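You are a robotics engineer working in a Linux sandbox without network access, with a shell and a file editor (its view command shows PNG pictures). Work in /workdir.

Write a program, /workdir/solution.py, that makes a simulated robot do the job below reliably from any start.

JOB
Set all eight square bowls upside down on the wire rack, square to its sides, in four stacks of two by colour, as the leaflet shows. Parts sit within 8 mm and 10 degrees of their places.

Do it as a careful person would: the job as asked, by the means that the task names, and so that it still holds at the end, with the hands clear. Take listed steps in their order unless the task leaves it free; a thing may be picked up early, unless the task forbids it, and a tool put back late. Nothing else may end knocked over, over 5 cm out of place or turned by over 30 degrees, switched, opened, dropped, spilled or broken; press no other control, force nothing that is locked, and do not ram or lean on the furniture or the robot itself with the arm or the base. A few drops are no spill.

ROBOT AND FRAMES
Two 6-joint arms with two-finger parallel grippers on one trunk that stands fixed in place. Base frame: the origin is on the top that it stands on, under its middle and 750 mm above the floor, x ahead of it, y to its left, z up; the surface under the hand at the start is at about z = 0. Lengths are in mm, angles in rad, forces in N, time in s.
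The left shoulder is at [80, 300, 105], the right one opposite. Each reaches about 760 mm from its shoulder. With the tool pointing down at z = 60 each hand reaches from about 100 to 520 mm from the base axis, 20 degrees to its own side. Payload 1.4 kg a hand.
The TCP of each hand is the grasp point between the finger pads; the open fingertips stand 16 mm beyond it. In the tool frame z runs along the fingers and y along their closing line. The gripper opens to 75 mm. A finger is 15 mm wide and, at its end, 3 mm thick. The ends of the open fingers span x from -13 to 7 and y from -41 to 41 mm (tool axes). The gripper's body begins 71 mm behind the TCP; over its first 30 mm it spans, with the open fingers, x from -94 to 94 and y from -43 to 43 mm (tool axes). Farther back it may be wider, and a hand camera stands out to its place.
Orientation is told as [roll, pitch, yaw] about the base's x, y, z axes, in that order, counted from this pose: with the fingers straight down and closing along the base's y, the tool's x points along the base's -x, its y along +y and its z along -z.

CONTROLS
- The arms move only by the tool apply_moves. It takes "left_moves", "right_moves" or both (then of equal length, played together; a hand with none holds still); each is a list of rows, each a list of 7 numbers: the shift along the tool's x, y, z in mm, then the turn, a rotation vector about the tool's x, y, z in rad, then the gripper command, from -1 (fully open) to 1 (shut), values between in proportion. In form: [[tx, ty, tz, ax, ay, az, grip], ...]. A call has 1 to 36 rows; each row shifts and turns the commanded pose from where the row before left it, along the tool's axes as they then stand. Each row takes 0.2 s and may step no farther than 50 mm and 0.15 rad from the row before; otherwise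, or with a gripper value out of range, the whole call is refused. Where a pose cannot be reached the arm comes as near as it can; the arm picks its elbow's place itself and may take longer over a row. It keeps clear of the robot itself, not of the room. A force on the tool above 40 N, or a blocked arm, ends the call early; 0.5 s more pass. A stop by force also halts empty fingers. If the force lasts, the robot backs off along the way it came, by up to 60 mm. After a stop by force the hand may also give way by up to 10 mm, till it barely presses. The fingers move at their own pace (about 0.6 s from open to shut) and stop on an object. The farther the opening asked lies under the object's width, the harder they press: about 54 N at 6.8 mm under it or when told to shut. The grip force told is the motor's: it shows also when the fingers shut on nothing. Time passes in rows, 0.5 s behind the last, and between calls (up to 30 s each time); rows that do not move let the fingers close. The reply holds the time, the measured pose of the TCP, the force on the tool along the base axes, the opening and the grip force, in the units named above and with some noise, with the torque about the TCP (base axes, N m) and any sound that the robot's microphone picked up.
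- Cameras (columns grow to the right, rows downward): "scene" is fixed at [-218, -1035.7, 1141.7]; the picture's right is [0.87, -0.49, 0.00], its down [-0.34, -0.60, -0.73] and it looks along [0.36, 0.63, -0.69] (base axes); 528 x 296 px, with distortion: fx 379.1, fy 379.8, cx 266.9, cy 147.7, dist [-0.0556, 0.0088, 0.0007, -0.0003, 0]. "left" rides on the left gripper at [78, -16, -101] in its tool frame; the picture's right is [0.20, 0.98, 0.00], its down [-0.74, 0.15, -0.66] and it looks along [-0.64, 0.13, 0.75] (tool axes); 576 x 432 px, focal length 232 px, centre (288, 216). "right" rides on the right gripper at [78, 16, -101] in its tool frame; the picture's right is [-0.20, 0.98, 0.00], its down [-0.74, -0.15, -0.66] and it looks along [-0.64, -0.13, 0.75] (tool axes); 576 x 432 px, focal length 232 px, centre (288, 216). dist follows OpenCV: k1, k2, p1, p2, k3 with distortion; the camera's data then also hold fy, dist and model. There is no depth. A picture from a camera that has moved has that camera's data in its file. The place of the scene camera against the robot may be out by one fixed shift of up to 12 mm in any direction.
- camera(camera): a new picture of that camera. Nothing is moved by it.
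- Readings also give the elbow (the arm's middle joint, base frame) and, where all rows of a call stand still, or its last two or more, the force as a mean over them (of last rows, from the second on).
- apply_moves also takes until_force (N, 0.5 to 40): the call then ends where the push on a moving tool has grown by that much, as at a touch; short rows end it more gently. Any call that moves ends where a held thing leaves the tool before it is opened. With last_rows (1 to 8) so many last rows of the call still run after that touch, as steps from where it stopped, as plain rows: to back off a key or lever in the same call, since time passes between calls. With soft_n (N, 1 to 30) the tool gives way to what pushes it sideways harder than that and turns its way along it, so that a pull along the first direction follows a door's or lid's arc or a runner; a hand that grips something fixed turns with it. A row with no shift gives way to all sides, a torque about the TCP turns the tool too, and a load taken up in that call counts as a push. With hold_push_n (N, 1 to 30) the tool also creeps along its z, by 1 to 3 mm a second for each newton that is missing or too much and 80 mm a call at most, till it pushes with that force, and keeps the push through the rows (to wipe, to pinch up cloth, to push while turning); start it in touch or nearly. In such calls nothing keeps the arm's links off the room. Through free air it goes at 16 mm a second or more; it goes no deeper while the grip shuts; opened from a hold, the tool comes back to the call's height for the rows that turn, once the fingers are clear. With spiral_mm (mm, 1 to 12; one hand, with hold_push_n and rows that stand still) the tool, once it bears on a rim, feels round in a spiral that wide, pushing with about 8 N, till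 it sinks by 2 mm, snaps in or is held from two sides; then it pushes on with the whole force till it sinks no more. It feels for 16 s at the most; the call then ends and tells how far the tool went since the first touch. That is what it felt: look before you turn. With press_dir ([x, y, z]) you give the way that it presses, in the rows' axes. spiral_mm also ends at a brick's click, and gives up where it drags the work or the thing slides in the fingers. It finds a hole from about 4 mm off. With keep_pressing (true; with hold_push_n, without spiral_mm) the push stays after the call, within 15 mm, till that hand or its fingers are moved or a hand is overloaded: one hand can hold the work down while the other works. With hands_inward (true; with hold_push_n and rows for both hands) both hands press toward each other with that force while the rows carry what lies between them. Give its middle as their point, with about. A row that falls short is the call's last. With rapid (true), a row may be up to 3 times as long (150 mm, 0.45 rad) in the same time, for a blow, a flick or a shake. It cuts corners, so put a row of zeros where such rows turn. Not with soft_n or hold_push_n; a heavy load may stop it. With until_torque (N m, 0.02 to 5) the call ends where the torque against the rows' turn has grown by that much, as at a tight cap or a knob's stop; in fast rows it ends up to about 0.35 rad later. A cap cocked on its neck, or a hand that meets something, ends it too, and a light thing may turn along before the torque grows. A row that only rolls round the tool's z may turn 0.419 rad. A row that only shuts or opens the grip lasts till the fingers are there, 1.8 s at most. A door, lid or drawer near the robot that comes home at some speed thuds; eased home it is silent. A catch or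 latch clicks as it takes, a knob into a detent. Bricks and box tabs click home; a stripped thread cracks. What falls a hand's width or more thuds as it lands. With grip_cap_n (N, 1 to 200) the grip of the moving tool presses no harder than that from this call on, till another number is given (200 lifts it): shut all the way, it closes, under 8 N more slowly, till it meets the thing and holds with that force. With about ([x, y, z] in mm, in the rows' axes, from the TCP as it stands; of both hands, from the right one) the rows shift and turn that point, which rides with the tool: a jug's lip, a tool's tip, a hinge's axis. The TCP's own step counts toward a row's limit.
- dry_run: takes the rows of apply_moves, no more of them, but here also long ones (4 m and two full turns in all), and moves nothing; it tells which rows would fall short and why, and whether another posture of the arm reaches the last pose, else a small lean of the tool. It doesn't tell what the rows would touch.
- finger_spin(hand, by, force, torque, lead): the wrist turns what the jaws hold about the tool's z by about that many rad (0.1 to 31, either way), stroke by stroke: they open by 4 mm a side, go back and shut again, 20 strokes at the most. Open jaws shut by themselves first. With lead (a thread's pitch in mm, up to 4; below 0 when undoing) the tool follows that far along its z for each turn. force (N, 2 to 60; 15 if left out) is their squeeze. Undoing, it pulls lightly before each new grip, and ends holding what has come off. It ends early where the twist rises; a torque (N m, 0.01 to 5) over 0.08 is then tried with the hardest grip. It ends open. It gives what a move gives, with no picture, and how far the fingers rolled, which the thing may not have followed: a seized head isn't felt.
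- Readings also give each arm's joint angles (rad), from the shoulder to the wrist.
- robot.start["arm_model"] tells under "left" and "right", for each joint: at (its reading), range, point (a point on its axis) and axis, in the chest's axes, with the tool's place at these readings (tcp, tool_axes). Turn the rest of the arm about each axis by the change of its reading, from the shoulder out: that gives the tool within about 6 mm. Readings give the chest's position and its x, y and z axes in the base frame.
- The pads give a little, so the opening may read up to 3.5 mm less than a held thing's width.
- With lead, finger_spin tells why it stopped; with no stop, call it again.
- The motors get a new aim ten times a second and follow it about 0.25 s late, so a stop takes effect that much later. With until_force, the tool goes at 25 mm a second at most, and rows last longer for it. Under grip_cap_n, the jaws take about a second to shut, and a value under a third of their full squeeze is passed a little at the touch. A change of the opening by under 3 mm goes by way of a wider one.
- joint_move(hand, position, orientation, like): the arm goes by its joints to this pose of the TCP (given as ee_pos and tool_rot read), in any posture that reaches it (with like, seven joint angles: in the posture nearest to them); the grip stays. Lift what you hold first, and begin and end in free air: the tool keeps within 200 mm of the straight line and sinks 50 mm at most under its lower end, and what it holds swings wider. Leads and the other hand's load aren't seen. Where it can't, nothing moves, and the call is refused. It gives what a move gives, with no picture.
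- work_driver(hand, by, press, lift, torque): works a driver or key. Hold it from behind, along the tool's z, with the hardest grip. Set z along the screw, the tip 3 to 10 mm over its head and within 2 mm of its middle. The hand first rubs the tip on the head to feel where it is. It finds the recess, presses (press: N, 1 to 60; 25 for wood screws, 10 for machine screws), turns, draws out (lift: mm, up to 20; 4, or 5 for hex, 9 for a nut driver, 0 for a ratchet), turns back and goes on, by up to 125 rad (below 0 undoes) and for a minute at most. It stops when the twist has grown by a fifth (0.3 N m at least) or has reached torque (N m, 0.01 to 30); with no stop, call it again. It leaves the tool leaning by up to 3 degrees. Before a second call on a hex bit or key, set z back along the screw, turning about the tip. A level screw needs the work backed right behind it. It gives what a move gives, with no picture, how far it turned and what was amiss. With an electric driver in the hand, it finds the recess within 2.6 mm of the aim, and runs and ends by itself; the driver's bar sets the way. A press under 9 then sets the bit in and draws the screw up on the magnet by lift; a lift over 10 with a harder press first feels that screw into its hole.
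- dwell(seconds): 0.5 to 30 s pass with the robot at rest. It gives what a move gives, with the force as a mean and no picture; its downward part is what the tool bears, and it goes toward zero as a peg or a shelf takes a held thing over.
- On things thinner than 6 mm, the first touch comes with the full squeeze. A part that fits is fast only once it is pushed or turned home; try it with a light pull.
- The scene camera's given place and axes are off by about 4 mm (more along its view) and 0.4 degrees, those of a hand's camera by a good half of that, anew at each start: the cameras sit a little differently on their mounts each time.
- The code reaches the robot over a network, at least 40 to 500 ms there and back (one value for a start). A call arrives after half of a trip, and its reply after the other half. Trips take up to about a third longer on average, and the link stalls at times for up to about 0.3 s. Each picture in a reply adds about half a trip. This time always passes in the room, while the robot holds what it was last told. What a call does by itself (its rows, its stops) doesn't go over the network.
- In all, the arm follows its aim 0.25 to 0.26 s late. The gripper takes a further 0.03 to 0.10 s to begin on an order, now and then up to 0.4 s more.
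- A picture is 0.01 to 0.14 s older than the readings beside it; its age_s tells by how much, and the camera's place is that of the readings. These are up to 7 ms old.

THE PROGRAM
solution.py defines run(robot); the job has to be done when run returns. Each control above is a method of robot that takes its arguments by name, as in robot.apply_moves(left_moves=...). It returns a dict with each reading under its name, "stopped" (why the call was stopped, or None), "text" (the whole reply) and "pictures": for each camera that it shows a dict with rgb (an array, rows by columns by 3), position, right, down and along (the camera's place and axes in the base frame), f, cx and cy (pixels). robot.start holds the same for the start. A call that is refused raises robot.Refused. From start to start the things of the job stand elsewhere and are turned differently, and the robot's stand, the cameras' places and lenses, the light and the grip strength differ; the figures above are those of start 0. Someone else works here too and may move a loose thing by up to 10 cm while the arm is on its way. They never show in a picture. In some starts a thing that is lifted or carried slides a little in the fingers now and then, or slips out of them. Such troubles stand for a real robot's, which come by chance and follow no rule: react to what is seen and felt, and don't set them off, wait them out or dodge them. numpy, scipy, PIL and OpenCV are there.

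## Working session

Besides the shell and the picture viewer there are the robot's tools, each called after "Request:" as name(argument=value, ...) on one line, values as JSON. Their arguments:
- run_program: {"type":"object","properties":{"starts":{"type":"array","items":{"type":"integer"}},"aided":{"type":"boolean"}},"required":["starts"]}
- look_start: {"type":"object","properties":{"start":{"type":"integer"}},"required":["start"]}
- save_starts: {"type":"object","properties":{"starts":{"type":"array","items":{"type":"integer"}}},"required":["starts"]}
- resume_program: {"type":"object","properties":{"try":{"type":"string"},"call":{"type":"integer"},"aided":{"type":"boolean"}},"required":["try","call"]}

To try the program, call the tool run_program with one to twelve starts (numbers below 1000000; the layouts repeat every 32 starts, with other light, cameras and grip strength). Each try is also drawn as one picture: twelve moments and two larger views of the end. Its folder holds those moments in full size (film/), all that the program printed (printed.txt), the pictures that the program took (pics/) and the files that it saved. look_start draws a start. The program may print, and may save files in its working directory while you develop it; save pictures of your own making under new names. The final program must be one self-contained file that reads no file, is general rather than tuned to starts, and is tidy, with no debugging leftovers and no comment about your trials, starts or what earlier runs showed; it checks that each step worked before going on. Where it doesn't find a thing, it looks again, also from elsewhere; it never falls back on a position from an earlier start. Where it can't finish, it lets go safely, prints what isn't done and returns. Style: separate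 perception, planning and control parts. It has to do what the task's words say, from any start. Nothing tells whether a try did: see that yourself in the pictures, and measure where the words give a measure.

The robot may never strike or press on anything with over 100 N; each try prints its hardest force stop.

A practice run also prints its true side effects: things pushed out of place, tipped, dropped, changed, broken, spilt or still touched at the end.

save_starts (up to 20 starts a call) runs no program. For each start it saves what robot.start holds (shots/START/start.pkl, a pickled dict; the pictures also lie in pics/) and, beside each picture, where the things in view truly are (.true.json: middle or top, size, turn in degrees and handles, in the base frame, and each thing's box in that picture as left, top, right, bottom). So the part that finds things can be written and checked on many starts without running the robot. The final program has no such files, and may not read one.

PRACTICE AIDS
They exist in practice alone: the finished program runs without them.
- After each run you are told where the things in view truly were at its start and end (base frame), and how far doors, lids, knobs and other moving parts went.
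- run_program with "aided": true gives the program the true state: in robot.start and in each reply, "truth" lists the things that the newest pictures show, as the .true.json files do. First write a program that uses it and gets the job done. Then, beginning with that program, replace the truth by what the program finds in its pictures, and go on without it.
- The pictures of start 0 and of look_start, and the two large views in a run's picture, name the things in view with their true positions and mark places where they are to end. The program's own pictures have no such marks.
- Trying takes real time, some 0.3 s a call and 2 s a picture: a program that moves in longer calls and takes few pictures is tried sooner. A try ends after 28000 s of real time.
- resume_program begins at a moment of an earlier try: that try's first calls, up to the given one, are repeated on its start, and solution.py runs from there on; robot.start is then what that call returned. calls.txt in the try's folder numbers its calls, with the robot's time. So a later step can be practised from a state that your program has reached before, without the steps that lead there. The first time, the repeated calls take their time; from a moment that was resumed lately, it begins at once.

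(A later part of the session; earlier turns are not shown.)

```bash
cd /workdir; cat dev/drive.py dev/mock.py dev/snap.sh dev/see.py dev/over2.py dev/lib.py
```

```text
from lib import *
import lib, traceback
class Logged:
    def __init__(s,robot):
        s._r=robot; s.start=robot.start; s.Refused=robot.Refused; s.n=0; s.clock=0; s.truth=robot.start.get('truth'); s.out=open('trace.txt','w',buffering=1); s.pic=None; s.last=robot.start
        s.moves=open('moves.jsonl','w',buffering=1)
    def say(s,*a): s.out.write(f'{s.n:3d} {s.clock:6.1f} '+' '.join(map(str,a))+'\n')
    def __getattr__(s,name):
        f=getattr(s._r,name)
        def g(**k):
            s.n+=1; r=f(**k)
            if name=='camera': s.truth=r.get('truth'); s.pic=r['pictures'][k['camera']]; return r
            s.clock=r['clock']; s.last=r
            odd=[l for l in r['text'].split('\n') if l.split(':')[0] not in ('clock','chest position','chest axes') and not l.startswith(('left_','right_')) and 'allow a turn' not in l and l.strip()]
            if r['stopped'] or odd: s.say('!!',name,r['stopped'],odd)
            return r
        return g
def rel_truth(R,W,b):
    if not R.truth or W.rack is None: return ''
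    rk=[t for t in R.truth if 'rack' in t['name']]
    if rk: R.rack=shift(*rk[0]['centre'][:2])@turn(z=np.radians(rk[0]['yaw']+90))
    if 'rack' not in R.__dict__: return ''
    p=(inverse(W.rack)@b.pose); ts=[t for t in R.truth if 'square' in t['name']]
    if not ts: return 'no truth'
    t=min(ts,key=lambda t:np.linalg.norm(carry(inverse(R.rack),t['centre'])-p[:3,3])); c=carry(inverse(R.rack),t['centre'])
    return f"est {p[:3,3].round(1)} tilt {np.degrees(np.arccos(np.clip(p[2,2],-1,1))):.0f} err {(p[:3,3]-c).round(1)} ttilt {t['tilt']}"
def wrap(o,n,before=None,after=None):
    f=getattr(o,n)
    def g(*a,**k):
        if before: before(*a)
        r=f(*a,**k)
        if after: after(r,*a)
        return r
    setattr(o,n,g)
def clean(W):
    W2=copy.copy(W); W2.__dict__={k:x for k,x in W.__dict__.items() if not callable(x)}; W2.glimpses=collections.deque(maxlen=5); return W2
def drive(robot,stop_after=None,main=None,save=True):
    R=Logged(robot); J=Job(R); W=J.world; os.makedirs('views',exist_ok=True); S={}
    lib.print=lambda *a: (R.say('PRINT',*a),print(R.n,*a))
    def name(x): return getattr(x,'name',None) or getattr(x,'colour','')
    for n in ('take','hand_over','set_down','stack','search','inspect','recover'):
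        wrap(J,n,lambda *a,n=n: R.say('==',n,*map(name,a)))
    def snap(v,limb): pickle.dump((clean(W),limb.name,R.pic,R.truth),open(f'views/{R.n:04d}.pkl','wb'))
    if save: wrap(J,'view',after=snap)
    if not hasattr(lib,'_fr'): lib._fr=lib.fit_rack; lib._find=lib.find_rack
    def fr(*a): S['rack']=r=lib._fr(*a); return r
    def find(*a): S['rack']=r=lib._find(*a); return r
    lib.fit_rack,lib.find_rack=fr,find
    def racked(tag):
        def after(ok,v,*a):
            f=S.pop('rack',None)
            if f: R.say(' ',tag,v.limb.name,ok,f'{f.matched:.3f} seen {f.seen:.2f}',deg(step_between(S['p0'],v.pose)),W.calibration.state[36:].round(2))
        return after
    wrap(W,'sight_rack',lambda v,*a: S.update(p0=v.pose),racked('rack')); wrap(W,'rack_unchanged',lambda v,*a: S.update(p0=v.pose),racked('hover'))
    wrap(W,'fit',after=lambda f,*a: S.setdefault('fits',[]).append(f))
    wrap(W,'note_bowl',after=lambda r,v,b,f: S.update(noted=f))
    def tracked(r,v,b):
        fs=S.pop('fits',[]); f=S.pop('noted',None) or (max(fs,key=lambda f:f.matched) if fs else None)
        if r is not None or f:
            R.say('  trk',v.limb.name,b.colour,r,f'm {f.matched:.2f} s {f.seen:.2f} n{len(fs)}' if f else '',rel_truth(R,W,b),('inhand',deg(step_between(b.grasp.held,inverse(b.local))).tolist(),'w',float(b.holder.width)) if b.holder else b.support)
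    wrap(W,'track',lambda *a: (S.pop('fits',0),S.pop('noted',0)),tracked)
    wrap(W,'discover',after=lambda b,v,c: b and R.say('  new',v.limb.name,c,f'm {S["noted"].matched:.2f} s {S["noted"].seen:.2f}',rel_truth(R,W,b),b.support))
    for limb,arm in J.arms.items():
        wrap(arm,'grip',lambda o,arm=arm: S.update(o=arm.opening,t=R.clock),lambda r,o,limb=limb: o!=S['o'] and R.say('  grip',limb.name,o,limb.width,R.last[limb.name+'_grasp_force'],R.last[limb.name+'_contact_force'],f'{R.clock-S["t"]:.1f}s'))
        wrap(arm,'settle',lambda g,*w,limb=limb: S.update(s0=(R.n,np.round(apart(limb.tool,g),1))),lambda r,g,*w,limb=limb: R.say('  settle',limb.name,R.n-S['s0'][0],S['s0'][1],np.round(apart(limb.tool,g),1)))
        wrap(arm,'play',lambda c,limb=limb: S.update(q0=limb.joints),lambda r,c,limb=limb,arm=arm: R.moves.write(json.dumps(dict(n=R.n,t=R.clock,hand=limb.name,rows=len(c),q0=S['q0'].tolist(),cmd=np.array(c)[-3:].tolist(),q=limb.joints.tolist(),sag=arm.sag.tolist(),w=float(limb.width),held=W.held_by(limb) is not None,force=list(map(float,R.last[limb.name+'_contact_force']))))+'\n'))
    if stop_after: J.MOST_STEPS=stop_after
    try: main(J,R) if main else J.run()
    except Exception: R.say(traceback.format_exc()); print(traceback.format_exc()[-900:])
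    R.say('cal',np.degrees(W.calibration.state[:6]).round(1),W.calibration.state[6:9].round(1),np.degrees(W.calibration.state[18:24]).round(1),W.calibration.state[24:27].round(1))
    return J
"""crude offline robot for logic tests"""
from lib import *
RGB={'pink':(215,125,125),'yellow':(215,170,50),'green':(95,190,40),'blue':(70,135,190)}
class Mock:
    class Refused(Exception): pass
    def __init__(s,i,seed=0,trouble=0.0):
        s.rng=np.random.default_rng(seed+i); st=shot(i); s.trouble=trouble
        s.told={h:Kinematics(st,h) for h in HANDS}
        s.true={h:s.told[h].corrected(Calibration.ARM*s.rng.standard_normal(18)*np.r_[.3,.3,.3,1,1,1,[.6]*12]) for h in HANDS}
        s.q={h:Limb(st,h).joints for h in HANDS}; s.cmd=dict(s.q); s.w={h:75. for h in HANDS}; s.g={h:75. for h in HANDS}
        s.mount={h:Limb(st,h).told_mount for h in HANDS}
        t=truth(i); cols=['yellow']*2+['pink']*2+['green']*2+['blue']*2
        s.rack=shift(*[x for x in t if 'rack' in x['name']][0]['centre'][:2])
        s.bowls=[dict(c=c,pose=resting(*x['centre'][:2],0,np.radians(x['yaw']),True),by={}) for c,x in zip(cols,[x for x in t if 'square' in x['name']])]
        s.time=0; s.calls=0; s.pics=0; s.least=99; s.events=[]
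        s.start=dict(st); s.start.update(s.reply()); s.start['pictures']={h:s.picture(h) for h in HANDS}
    def tool(s,h): return s.true[h].pose(s.q[h])
    def reply(s,stopped=None):
        r=dict(stopped=stopped,text="",clock=s.time,left_grasp_force=0,right_grasp_force=0,left_contact_force=[0,0,0],right_contact_force=[0,0,0])
        for h in HANDS:
            p=s.told[h].pose(s.q[h]); r[h+'_ee_pos']=p[:3,3]; r[h+'_tool_rot']=Rotation.from_matrix(p[:3,:3]@TOOL_DOWN).as_euler('xyz'); r[h+'_grip_width']=s.w[h]; r[h+'_joint angles']=[0]*7
        return r
    def picture(s,h):
        eye=inverse(s.tool(h)@s.mount[h]); items=[]; K=2
        def px(p): return np.round(((p[:,:2]/p[:,2:]*232+[288,216])*K-.5).clip(-9000,9000)*8).astype(np.int32)
        def body(p,c):
            p=carry(eye,p); d=np.linalg.norm(p.mean(0)); p=p[p[:,2]>10]
            if len(p)>2: items.append((d,cv2.convexHull(px(p)),c))
        for b in s.bowls: body(carry(b['pose'],BOWL_SHAPE),RGB[b['c']])
        for bar in RACK_BARS:
            ax=np.argmax(bar[1]-bar[0]); m=np.linspace(bar[0,ax],bar[1,ax],6)
            for a,b in zip(m,m[1:]):
                c=bar.copy(); c[:,ax]=a,b; body(carry(s.rack,lattice(*c.T)),(120,120,120))
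        for a,b in RACK_WIRES:
            m=np.linspace(a,b,4)
            for u,v in zip(m,m[1:]):
                n=len(items); body(carry(s.rack,np.vstack([u+lattice(*[(-1,1)]*3),v+lattice(*[(-1,1)]*3)])),(130,130,130))
                if len(items)>n: items[-1]=(items[-1][0]+70,)+items[-1][1:]
        for g in HANDS:
            for p in hand_bodies(s.w[g]): body(carry(s.tool(g),p),(30,30,30))
        im=np.full((432*K,576*K,3),190,np.uint8)
        for d,hull,c in sorted(items,key=lambda x:-x[0]): cv2.fillConvexPoly(im,hull,c,shift=3)
        im=cv2.resize(im,(576,432),interpolation=cv2.INTER_AREA); P=s.told[h].pose(s.q[h])@s.mount[h]
        return dict(rgb=im,f=232.,cx=288.,cy=216.,position=P[:3,3],right=P[:3,0],down=P[:3,1],along=P[:3,2])
    def camera(s,camera): s.pics+=1; return dict(pictures={camera:s.picture(camera)})
    def joint_move(s,hand,position,orientation,like):
        s.calls+=1; s.time+=.8; s.cmd[hand]=s.told[hand].joints(frame(Rotation.from_euler('xyz',orientation).as_matrix()@TOOL_DOWN,position)); return s.reply()
    def fall(s,b,scatter=0):
        p=b['pose']; up=p[2,2]>0; xy=p[:2,3]+scatter*s.rng.standard_normal(2); e=p[:2,np.argmin(abs(p[2,:2]))]; yaw=np.arctan2(e[1],e[0])
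        if scatter>10: up=s.rng.random()<.5
        for _ in range(200):
            loc=carry(inverse(s.rack),[*xy,0])[:2]; sup=DECK if (abs(loc)<RACK_HALF-[0,20]).all() and p[2,3]>DECK else 0.
            near=[o for o in s.bowls if o is not b and abs(o['pose'][2,3]-22-sup)<15 and np.abs(carry(inverse(o['pose']),[*xy,0])[:2]).max()<92]
            if near and np.linalg.norm(near[0]['pose'][:2,3]-xy)<12 and (near[0]['pose'][2,2]>0)==up: b['pose']=shift(z=10)@near[0]['pose']; return
            if not near and (sup or (abs(loc)>RACK_HALF+50).any() or not scatter): break
            if not scatter: s.events.append('set on other'); break
            xy=xy+8*s.rng.standard_normal(2)
        if not scatter and abs(p[2,3]-22-sup-3)>5: s.events.append(f'release height {p[2,3]-22-sup:.1f}')
        b['pose']=resting(*xy,sup,yaw,up)
    def apply_moves(s,grip_cap_n=None,rapid=False,**k):
        (name,rows),=k.items(); h=name[:-6]; s.calls+=1; s.time+=.5; assert 1<=len(rows)<=36
        for row in rows:
            row=np.array(row); s.time+=.2
            if not (np.linalg.norm(row[:3])<=50*(1+2*rapid) and np.linalg.norm(row[3:6])<=.15*(1+2*rapid)): raise s.Refused(f'row {row}')
            c=s.told[h].joints(stepped(s.told[h].pose(s.cmd[h]),row[:6]))
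            if s.told[h].slack(c)<-.001: s.events.append('out of reach'); return s.reply('out of reach')
            s.cmd[h]=c; play=np.array([4,5,11,10,8,5])*1e-3; before=s.tool(h); s.q[h]=np.clip(s.q[h],c-play,c+play); T=s.tool(h)
            g=37.5*(1-row[6]); held=[b for b in s.bowls if h in b['by']]
            for b in held:
                b['pose']=T@b['by'][h]
                if s.rng.random()<s.trouble*apart(before,T)[0]/3000 and len(b['by'])==1:
                    if s.rng.random()<.5:
                        b['by'][h]=turn(y=s.rng.normal(0,.1))@shift(s.rng.normal(0,2),0,0)@b['by'][h]; s.events.append('slide')
                    else:
                        b['by']={}; s.fall(b,5 if T[2,3]<100 or s.rng.random()<.4 else 40); s.w[h]=g; s.events.append('drop'); return s.reply('the held thing left')
            if g>s.g[h]+1:
                s.w[h]=g
                for b in held:
                    del b['by'][h]
                    if not b['by']: s.fall(b)
            elif g<s.g[h]-1:
                s.w[h]=g
                for b in s.bowls:
                    L=inverse(b['pose'])@T; tip=carry(L,[4,0,15])
                    if g<10 and 38<np.abs(L[:2,3]).max()<51 and 8<L[2,3]<28: b['by'][h]=inverse(L); s.w[h]=3.6
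                    if 55<g<70 and np.hypot(*tip[:2])<9 and -11<tip[2]<2:
                        b['by'][h]=inverse(shift(0,0,-9-tip[2])@L); s.w[h]=73.1; s.events.append(('cup',tip.round(1))) if abs(tip[2]+5.5)>4.5 else 0
            s.g[h]=g
            m,r=s.true[h].balls(s.q[h],hand_balls(h,s.w[h])); o=OTHER[h]; m2,r2=s.true[o].balls(s.q[o],hand_balls(o,s.w[o]))
            gs=[rack_distance(m,s.rack)-r,ball_distance(m,m2,r2)-r,m[:,2]-r,*[bowl_distance(m[:21],b['pose'])-r[:21] for b in s.bowls if not b['by']]]
            gap=min(g.min() for g in gs)
            if gap<3 and os.environ.get('V'): k=int(np.argmin([g.min() for g in gs])); print(f'   {s.time:.0f} tight',h,round(gap,1),'thing',k,'ball',gs[k].argmin(),m[gs[k].argmin()].round(),s.q[h].round(2))
            for b in held:
                if b['by'] and abs(b['pose'][2,2])<.95: gap=min(gap,rack_distance(carry(b['pose'],BOWL_SHAPE),s.rack).min())
            s.least=min(s.least,gap)
        return s.reply()
    def verdict(s):
        out=[]
        for c in STACKS:
            for k,b in enumerate(sorted([b for b in s.bowls if b['c']==c],key=lambda b:b['pose'][2,3])):
                P=s.rack@resting(*STACKS[c],DECK+10*k,0,False); out.append(apart(P,alike(b['pose'],P)))
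        return np.array(out).max(0).round(1)
if __name__=='__main__':
    import lib; lib.EDGE_LOSS=-.25
    from drive import drive
    tr=float(os.environ.get('TR',0))
    for i in map(int,sys.argv[1:]):
        d=f'/tmp/mock{i}'; os.system(f'rm -rf {d}; mkdir -p {d}'); os.chdir(d)
        m=Mock(i,int(os.environ.get('SEED',0)),tr); t=time.time(); drive(m,int(os.environ.get('STEPS',0)),save=bool(os.environ.get('SAVE')))
        print('==',i,m.verdict(),f'robot {m.time:.0f}s calls {m.calls} pics {m.pics} cpu {time.time()-t:.0f} least {m.least:.1f}',m.events,flush=True)
# usage: sh dev/snap.sh [steps]  -> dev solution.py running a snapshot of src with logging
d=/workdir/snap/$(date +%H%M%S); mkdir -p $d; cp /workdir/src/*.py $d/
cat > /workdir/solution.py <<X
import sys, os; sys.path.insert(0,'/workdir/dev'); os.environ['SRC']='$d'
from drive import drive
def run(robot): drive(robot,${1:-60})
X
from lib import *
import lib
def load(run,n):
    d=(glob.glob(f'/workdir/runs/{run}*/views/{n:04d}.pkl')+glob.glob(f'{run}/views/{n:04d}.pkl'))[0]
    W,h,pic,tr=pickle.load(open(d,'rb')); l=W.limbs[h]
    W.__dict__.setdefault('glimpses',collections.deque(maxlen=5)); W.__dict__.setdefault('lost',[])
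    for b in W.bowls: b.__dict__.setdefault('misses',0)
    return W,l,HandView(pic,l,W.other(l)),tr
def show(run,ns,cols=2,sc=1.0,over=True):
    ims=[]
    for n in ns:
        W,l,v,tr=load(run,n); im=overlay(v,W,sc) if over else cv2.resize(v.rgb[::-1,::-1,::-1].astype('u1'),None,fx=sc,fy=sc)
        cv2.putText(im,f'{n} {l.name}',(5,18),0,.6,(0,0,255),2); ims.append(im)
    grid(ims,cols)
def crop(v,X,im,sc,size=130):
    c=v.project(X[:3,3]); c=(c+.5)*sc
    return cv2.getRectSubPix(im,(int(2*size*sc),int(1.6*size*sc)),tuple(map(float,c)))[::-1,::-1].copy()
if __name__=='__main__':
    ns=list(map(int,sys.argv[2:])); show(sys.argv[1],ns,1 if len(ns)==1 else 2 if len(ns)<5 else 3,2. if len(ns)==1 else 1.,not os.environ.get('RAW'))
from over import *
import lib
def one(rx,ry,k,g):
    W,P=setup(rx,ry,k); c,l=ORDER[k]; taker=W.limbs['left' if STACKS[c][1]>0 else 'right']; giver=W.other(taker)
    b=Bowl(c,inverse(g.held)); b.holder=giver; b.grasp=g; W.bowls.append(b); t=time.time()
    try: pose,seat,gr=P.hand_over(giver,b)
    except NoWay as e: return 'NOWAY'.ljust(24)
    return f'{P.last_cost:4.1f} {np.degrees(np.arccos(pose[2,2])):3.0f}° z{pose[2,3]-seat[2,3]:3.0f} d{np.linalg.norm((pose-seat)[:2,3]):3.0f} a{apart(pose,seat)[1]:3.0f}'+(f' {time.time()-t:.1f}s' if os.environ.get('T') else '')
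if __name__=='__main__':
  for rx,ry in eval(sys.argv[1]):
    print(rx,ry,'side0: .1 -.25 -.6 | sidepi')
    for k in range(8): print(ORDER[k][0][0],ORDER[k][1],' | '.join(one(rx,ry,k,g) for g in WALL_GRASPS[:6]),flush=True)
import glob, pickle, json, sys, time, os
for _f in sorted(glob.glob(os.environ.get('SRC','/workdir/src')+'/*.py')):
    exec(compile(open(_f).read(), _f, 'exec'), globals())
np.set_printoptions(precision=3, suppress=True, linewidth=170)
def shot(i): return pickle.load(open(f'/workdir/shots/{i}/start.pkl','rb'))
def truth(i): return json.load(open(f'/workdir/shots/{i}/pics/000_scene.true.json'))['things']
def deg(v): return np.round(np.asarray(v)*[1,1,1,57.3,57.3,57.3],1)
def grid(ims,cols,out='/tmp/a.png'):
    ims=list(ims)
    while len(ims)%cols: ims.append(np.zeros_like(ims[0]))
    cv2.imwrite(out,np.vstack([np.hstack(ims[i:i+cols]) for i in range(0,len(ims),cols)]))
def overlay(view,world,sc=1.0,mask=False,flip=True):
    im=cv2.resize((255*(view.rgb[...,::-1].clip(0,255)/255)**.8).astype('u1'),None,fx=sc,fy=sc,interpolation=cv2.INTER_CUBIC)
    def dot(q,c):
        if abs(q).max()<2000: cv2.circle(im,tuple(np.round((q+.5)*sc-.5).astype(int)),1 if sc>2 else 0,c,-1)
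    if mask:
        m=cv2.resize(view.hidden,None,fx=sc,fy=sc,interpolation=cv2.INTER_NEAREST); im[(m>0)&(cv2.erode(m,np.ones((3,3)))==0)]=(255,255,0)
    if world.rack is not None:
        X=inverse(view.pose)@world.rack
        for a,c,r in rack_lines(inverse(X)[:3,3]):
            p=carry(X,np.linspace(a,c,30)); p=p[p[:,2]>20]
            for q in view.project(p): dot(q,(0,0,255) if r==0 else (0,255,255))
    for b in world.bowls:
        X=inverse(view.pose)@b.pose
        if X[2,3]>55:
            for q in bowl_outline(view,X,80)[1]: dot(q,(255,0,255))
    return im[::-1,::-1].copy() if flip else im
```

```bash
cd /workdir; d=$(ls -d runs/021*start3*); awk '$1>=120 && $1<=150' $d/trace.txt | cut -c1-200; python - <<'X'
import json,glob
d=glob.glob('/workdir/runs/021*start3*')[0]
for l in open(d+'/moves.jsonl'):
    m=json.loads(l)
    if 130<=m['n']<=144: print(m['n'],round(m['t'],1),m['hand'],m['rows'],m['w'],m['force'])
X
grep -h "left the tool" runs/021*/trace.txt | cut -c1-260 | head -4; grep -h "  grip .* 67" runs/021*/trace.txt | awk '{print $6}' | sort -n | tr '\n' ' '
```

```text
120  256.3   settle right 1 [2.9 0.8] [0.7 0.3]
121  257.4   grip right 0.0 2.4 49.9 [-0.4, -1.3, 3.4] 1.1s
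123  259.3   trk right pink True m 1.00 s 0.77 n1 est [   3.6 -247.6   86.9] tilt 2 err [ 0.6 -0.6  0.9] ttilt 2 ('inhand', [0.7, -0.2, 1.2, 1.3, -0.8, 1.1], 'w', 2.4)
123  259.3 == hand_over right pink  
125  267.7   trk right pink True m 0.98 s 0.77 n1 est [-146.3  -28.3  298.3] tilt 115 err [-0.3 -0.3  1.3] ttilt 115 ('inhand', [-0.6, 0.1, 0.9, 1.2, 0.9, 2.2], 'w', 2.4)
126  269.0   grip left 75.0 75.2 0.1 [-3.1, 0.6, -3.6] 1.3s
128  272.1   trk left pink True m 0.99 s 0.62 n1 est [-148.6  -29.6  300.2] tilt 113 err [-2.6 -1.6  3.2] ttilt 115 ('inhand', [0.5, -2.0, 1.4, 2.0, -1.1, 4.4], 'w', 2.4)
128  272.1   trk left yellow True m 0.96 s 0.76 n1 est [-92.9 264.9  22.2] tilt 0 err [-0.9  0.9  0.2] ttilt 0 0.0
128  272.1   trk left pink True m 0.97 s 0.72 n1 est [-97.9 398.   22.3] tilt 1 err [0.1 2.  0.3] ttilt 0 0.0
129  274.1   settle left 0 [2.  0.8] [2.  0.8]
130  274.1   trk left pink True m 0.97 s 0.87 n1 est [-147.4  -30.   300.2] tilt 114 err [-1.4 -2.   4.2] ttilt 115 ('inhand', [2.1, -1.5, 0.1, 0.6, -0.1, 2.4], 'w', 2.4)
130  274.1   trk left yellow True m 1.00 s 0.71 n1 est [-93.1 264.5  24. ] tilt 1 err [-1.1  0.5  2. ] ttilt 0 0.0
132  277.0   grip left 67.0 72.5 47.9 [0.6, 0.4, 0.5] 1.3s
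133  278.4   grip left 75.0 74.9 0.0 [-1.0, 2.4, -2.0] 1.4s
135  280.3   grip left 67.0 73.3 49.7 [0.8, 6.0, 0.0] 0.9s
136  281.4   grip right 36.0 36.1 0.1 [-3.1, 1.5, 1.5] 1.1s
136  281.4 == stack left pink  
138  286.1   trk left pink True m 0.85 s 0.90 n1 est [ 51.   56.2 239.5] tilt 175 err [-3.  -0.8  0.5] ttilt 175 ('inhand', [1.7, 0.1, -0.3, -0.8, -1.6, -1.2], 'w', 73.3)
138  286.1   hover left True 0.199 seen 0.22 [-0.   0.4 -0.2 -0.1  0.1 -0.2] [383.11 -33.16   0.02]
141  290.0   settle left 2 [4.1 0.5] [1.5 0.2]
142  290.9   grip left 75.0 75.0 0.0 [0.5, 0.7, -1.2] 0.9s
143  292.8 == inspect
145  295.9   rack left True 0.092 seen 0.47 [-1.8 -1.  -1.1 -0.2  0.6  0. ] [383.28 -33.15   0.01]
145  295.9   trk left pink None m 0.28 s 1.00 n14 est [ 49.7  63.  171.4] tilt 180 err [  1.7 120.    0.4] ttilt 180 None
145  295.9   trk left blue None m 0.63 s 1.00 n8 est [ 47.4 -55.8 171.3] tilt 179 err [-0.6  1.2  0.3] ttilt 180 149.4
145  295.9   trk left green True m 1.00 s 0.74 n1 est [166.3 258.2  22.2] tilt 0 err [-2.7  4.2  0.2] ttilt 0 0.0
147  300.1   rack right True 0.134 seen 0.71 [ 0.6  0.9 -0.5  0.1 -0.2 -0. ] [383.41 -33.04   0.01]
147  300.1   trk right blue True m 0.92 s 0.94 n1 est [ 47.9 -56.7 171.4] tilt 180 err [-0.1  0.3  0.4] ttilt 180 149.4
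147  300.1   trk right pink False m 0.49 s 1.00 n8 est [ 49.7  63.  171.4] tilt 180 err [  1.7 120.    0.4] ttilt 180 None
147  300.1   trk right green True m 1.00 s 0.87 n1 est [-163.  -290.5   22.9] tilt 0 err [-0.  -0.5  0.9] ttilt 0 0.0
147  300.1 == search
150  305.6   rack left True 0.179 seen 0.30 [-0.1  1.   0.9  0.4 -0.   0.1] [383.33 -33.06   0.02]
150  305.6   trk left green False m 0.53 s 1.00 n8 est [166.4 258.   22.2] tilt 0 err [-2.6  4.   0.2] ttilt 0 0.0
131 275.7 left 3 75.2 [-1.1, 4.6, -4.2]
132 277.0 left 1 72.5 [0.6, 0.4, 0.5]
133 278.4 left 1 74.9 [-1.0, 2.4, -2.0]
134 279.4 left 2 74.9 [-1.2, 6.2, -3.9]
135 280.3 left 1 73.3 [0.8, 6.0, 0.0]
136 281.4 right 1 36.1 [-3.1, 1.5, 1.5]
137 286.1 left 18 73.3 [0.4, -1.2, 3.3]
139 288.3 left 6 73.1 [-1.3, -1.7, 2.6]
140 289.1 left 1 73.1 [-1.1, 0.4, -3.3]
141 290.0 left 1 73.1 [8.4, -9.5, 6.5]
142 290.9 left 1 75.0 [0.5, 0.7, -1.2]
143 292.8 left 6 75.0 [1.0, -1.3, 2.6]
144 295.9 left 12 75.0 [1.9, -2.1, 2.7]
265  547.5 !! apply_moves stopped in row 12 (right hand): the held thing left the tool; the commanded pose is now the measured one ['heard: thud, thud, thud', 'stopped in row 12 (right hand): the held thing left the tool; the commanded pose is now the measured
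265  547.5 PRINT the right arm was stopped: stopped in row 12 (right hand): the held thing left the tool; the commanded pose is now the measured one
723 1640.2 !! apply_moves stopped in row 27 (left hand): the held thing left the tool; the commanded pose is now the measured one ['heard: thud', 'stopped in row 27 (left hand): the held thing left the tool; the commanded pose is now the measured one']
723 1640.2 PRINT the left arm was stopped: stopped in row 27 (left hand): the held thing left the tool; the commanded pose is now the measured one
67.0 71.5 72.2 72.2 72.3 72.4 72.5 72.6 72.6 72.6 72.7 72.7 72.7 72.8 72.8 72.8 72.8 72.9 72.9 72.9 72.9 72.9 73.0 73.1 73.1 73.1 73.1 73.1 73.1 73.2 73.2 73.2 73.2 73.2 73.2 73.3 73.3 73.3 73.3 73.4 73.4 73.4 73.4 73.4 73.4 73.5 73.5 73.5 73.5 73.6 73.8 
```

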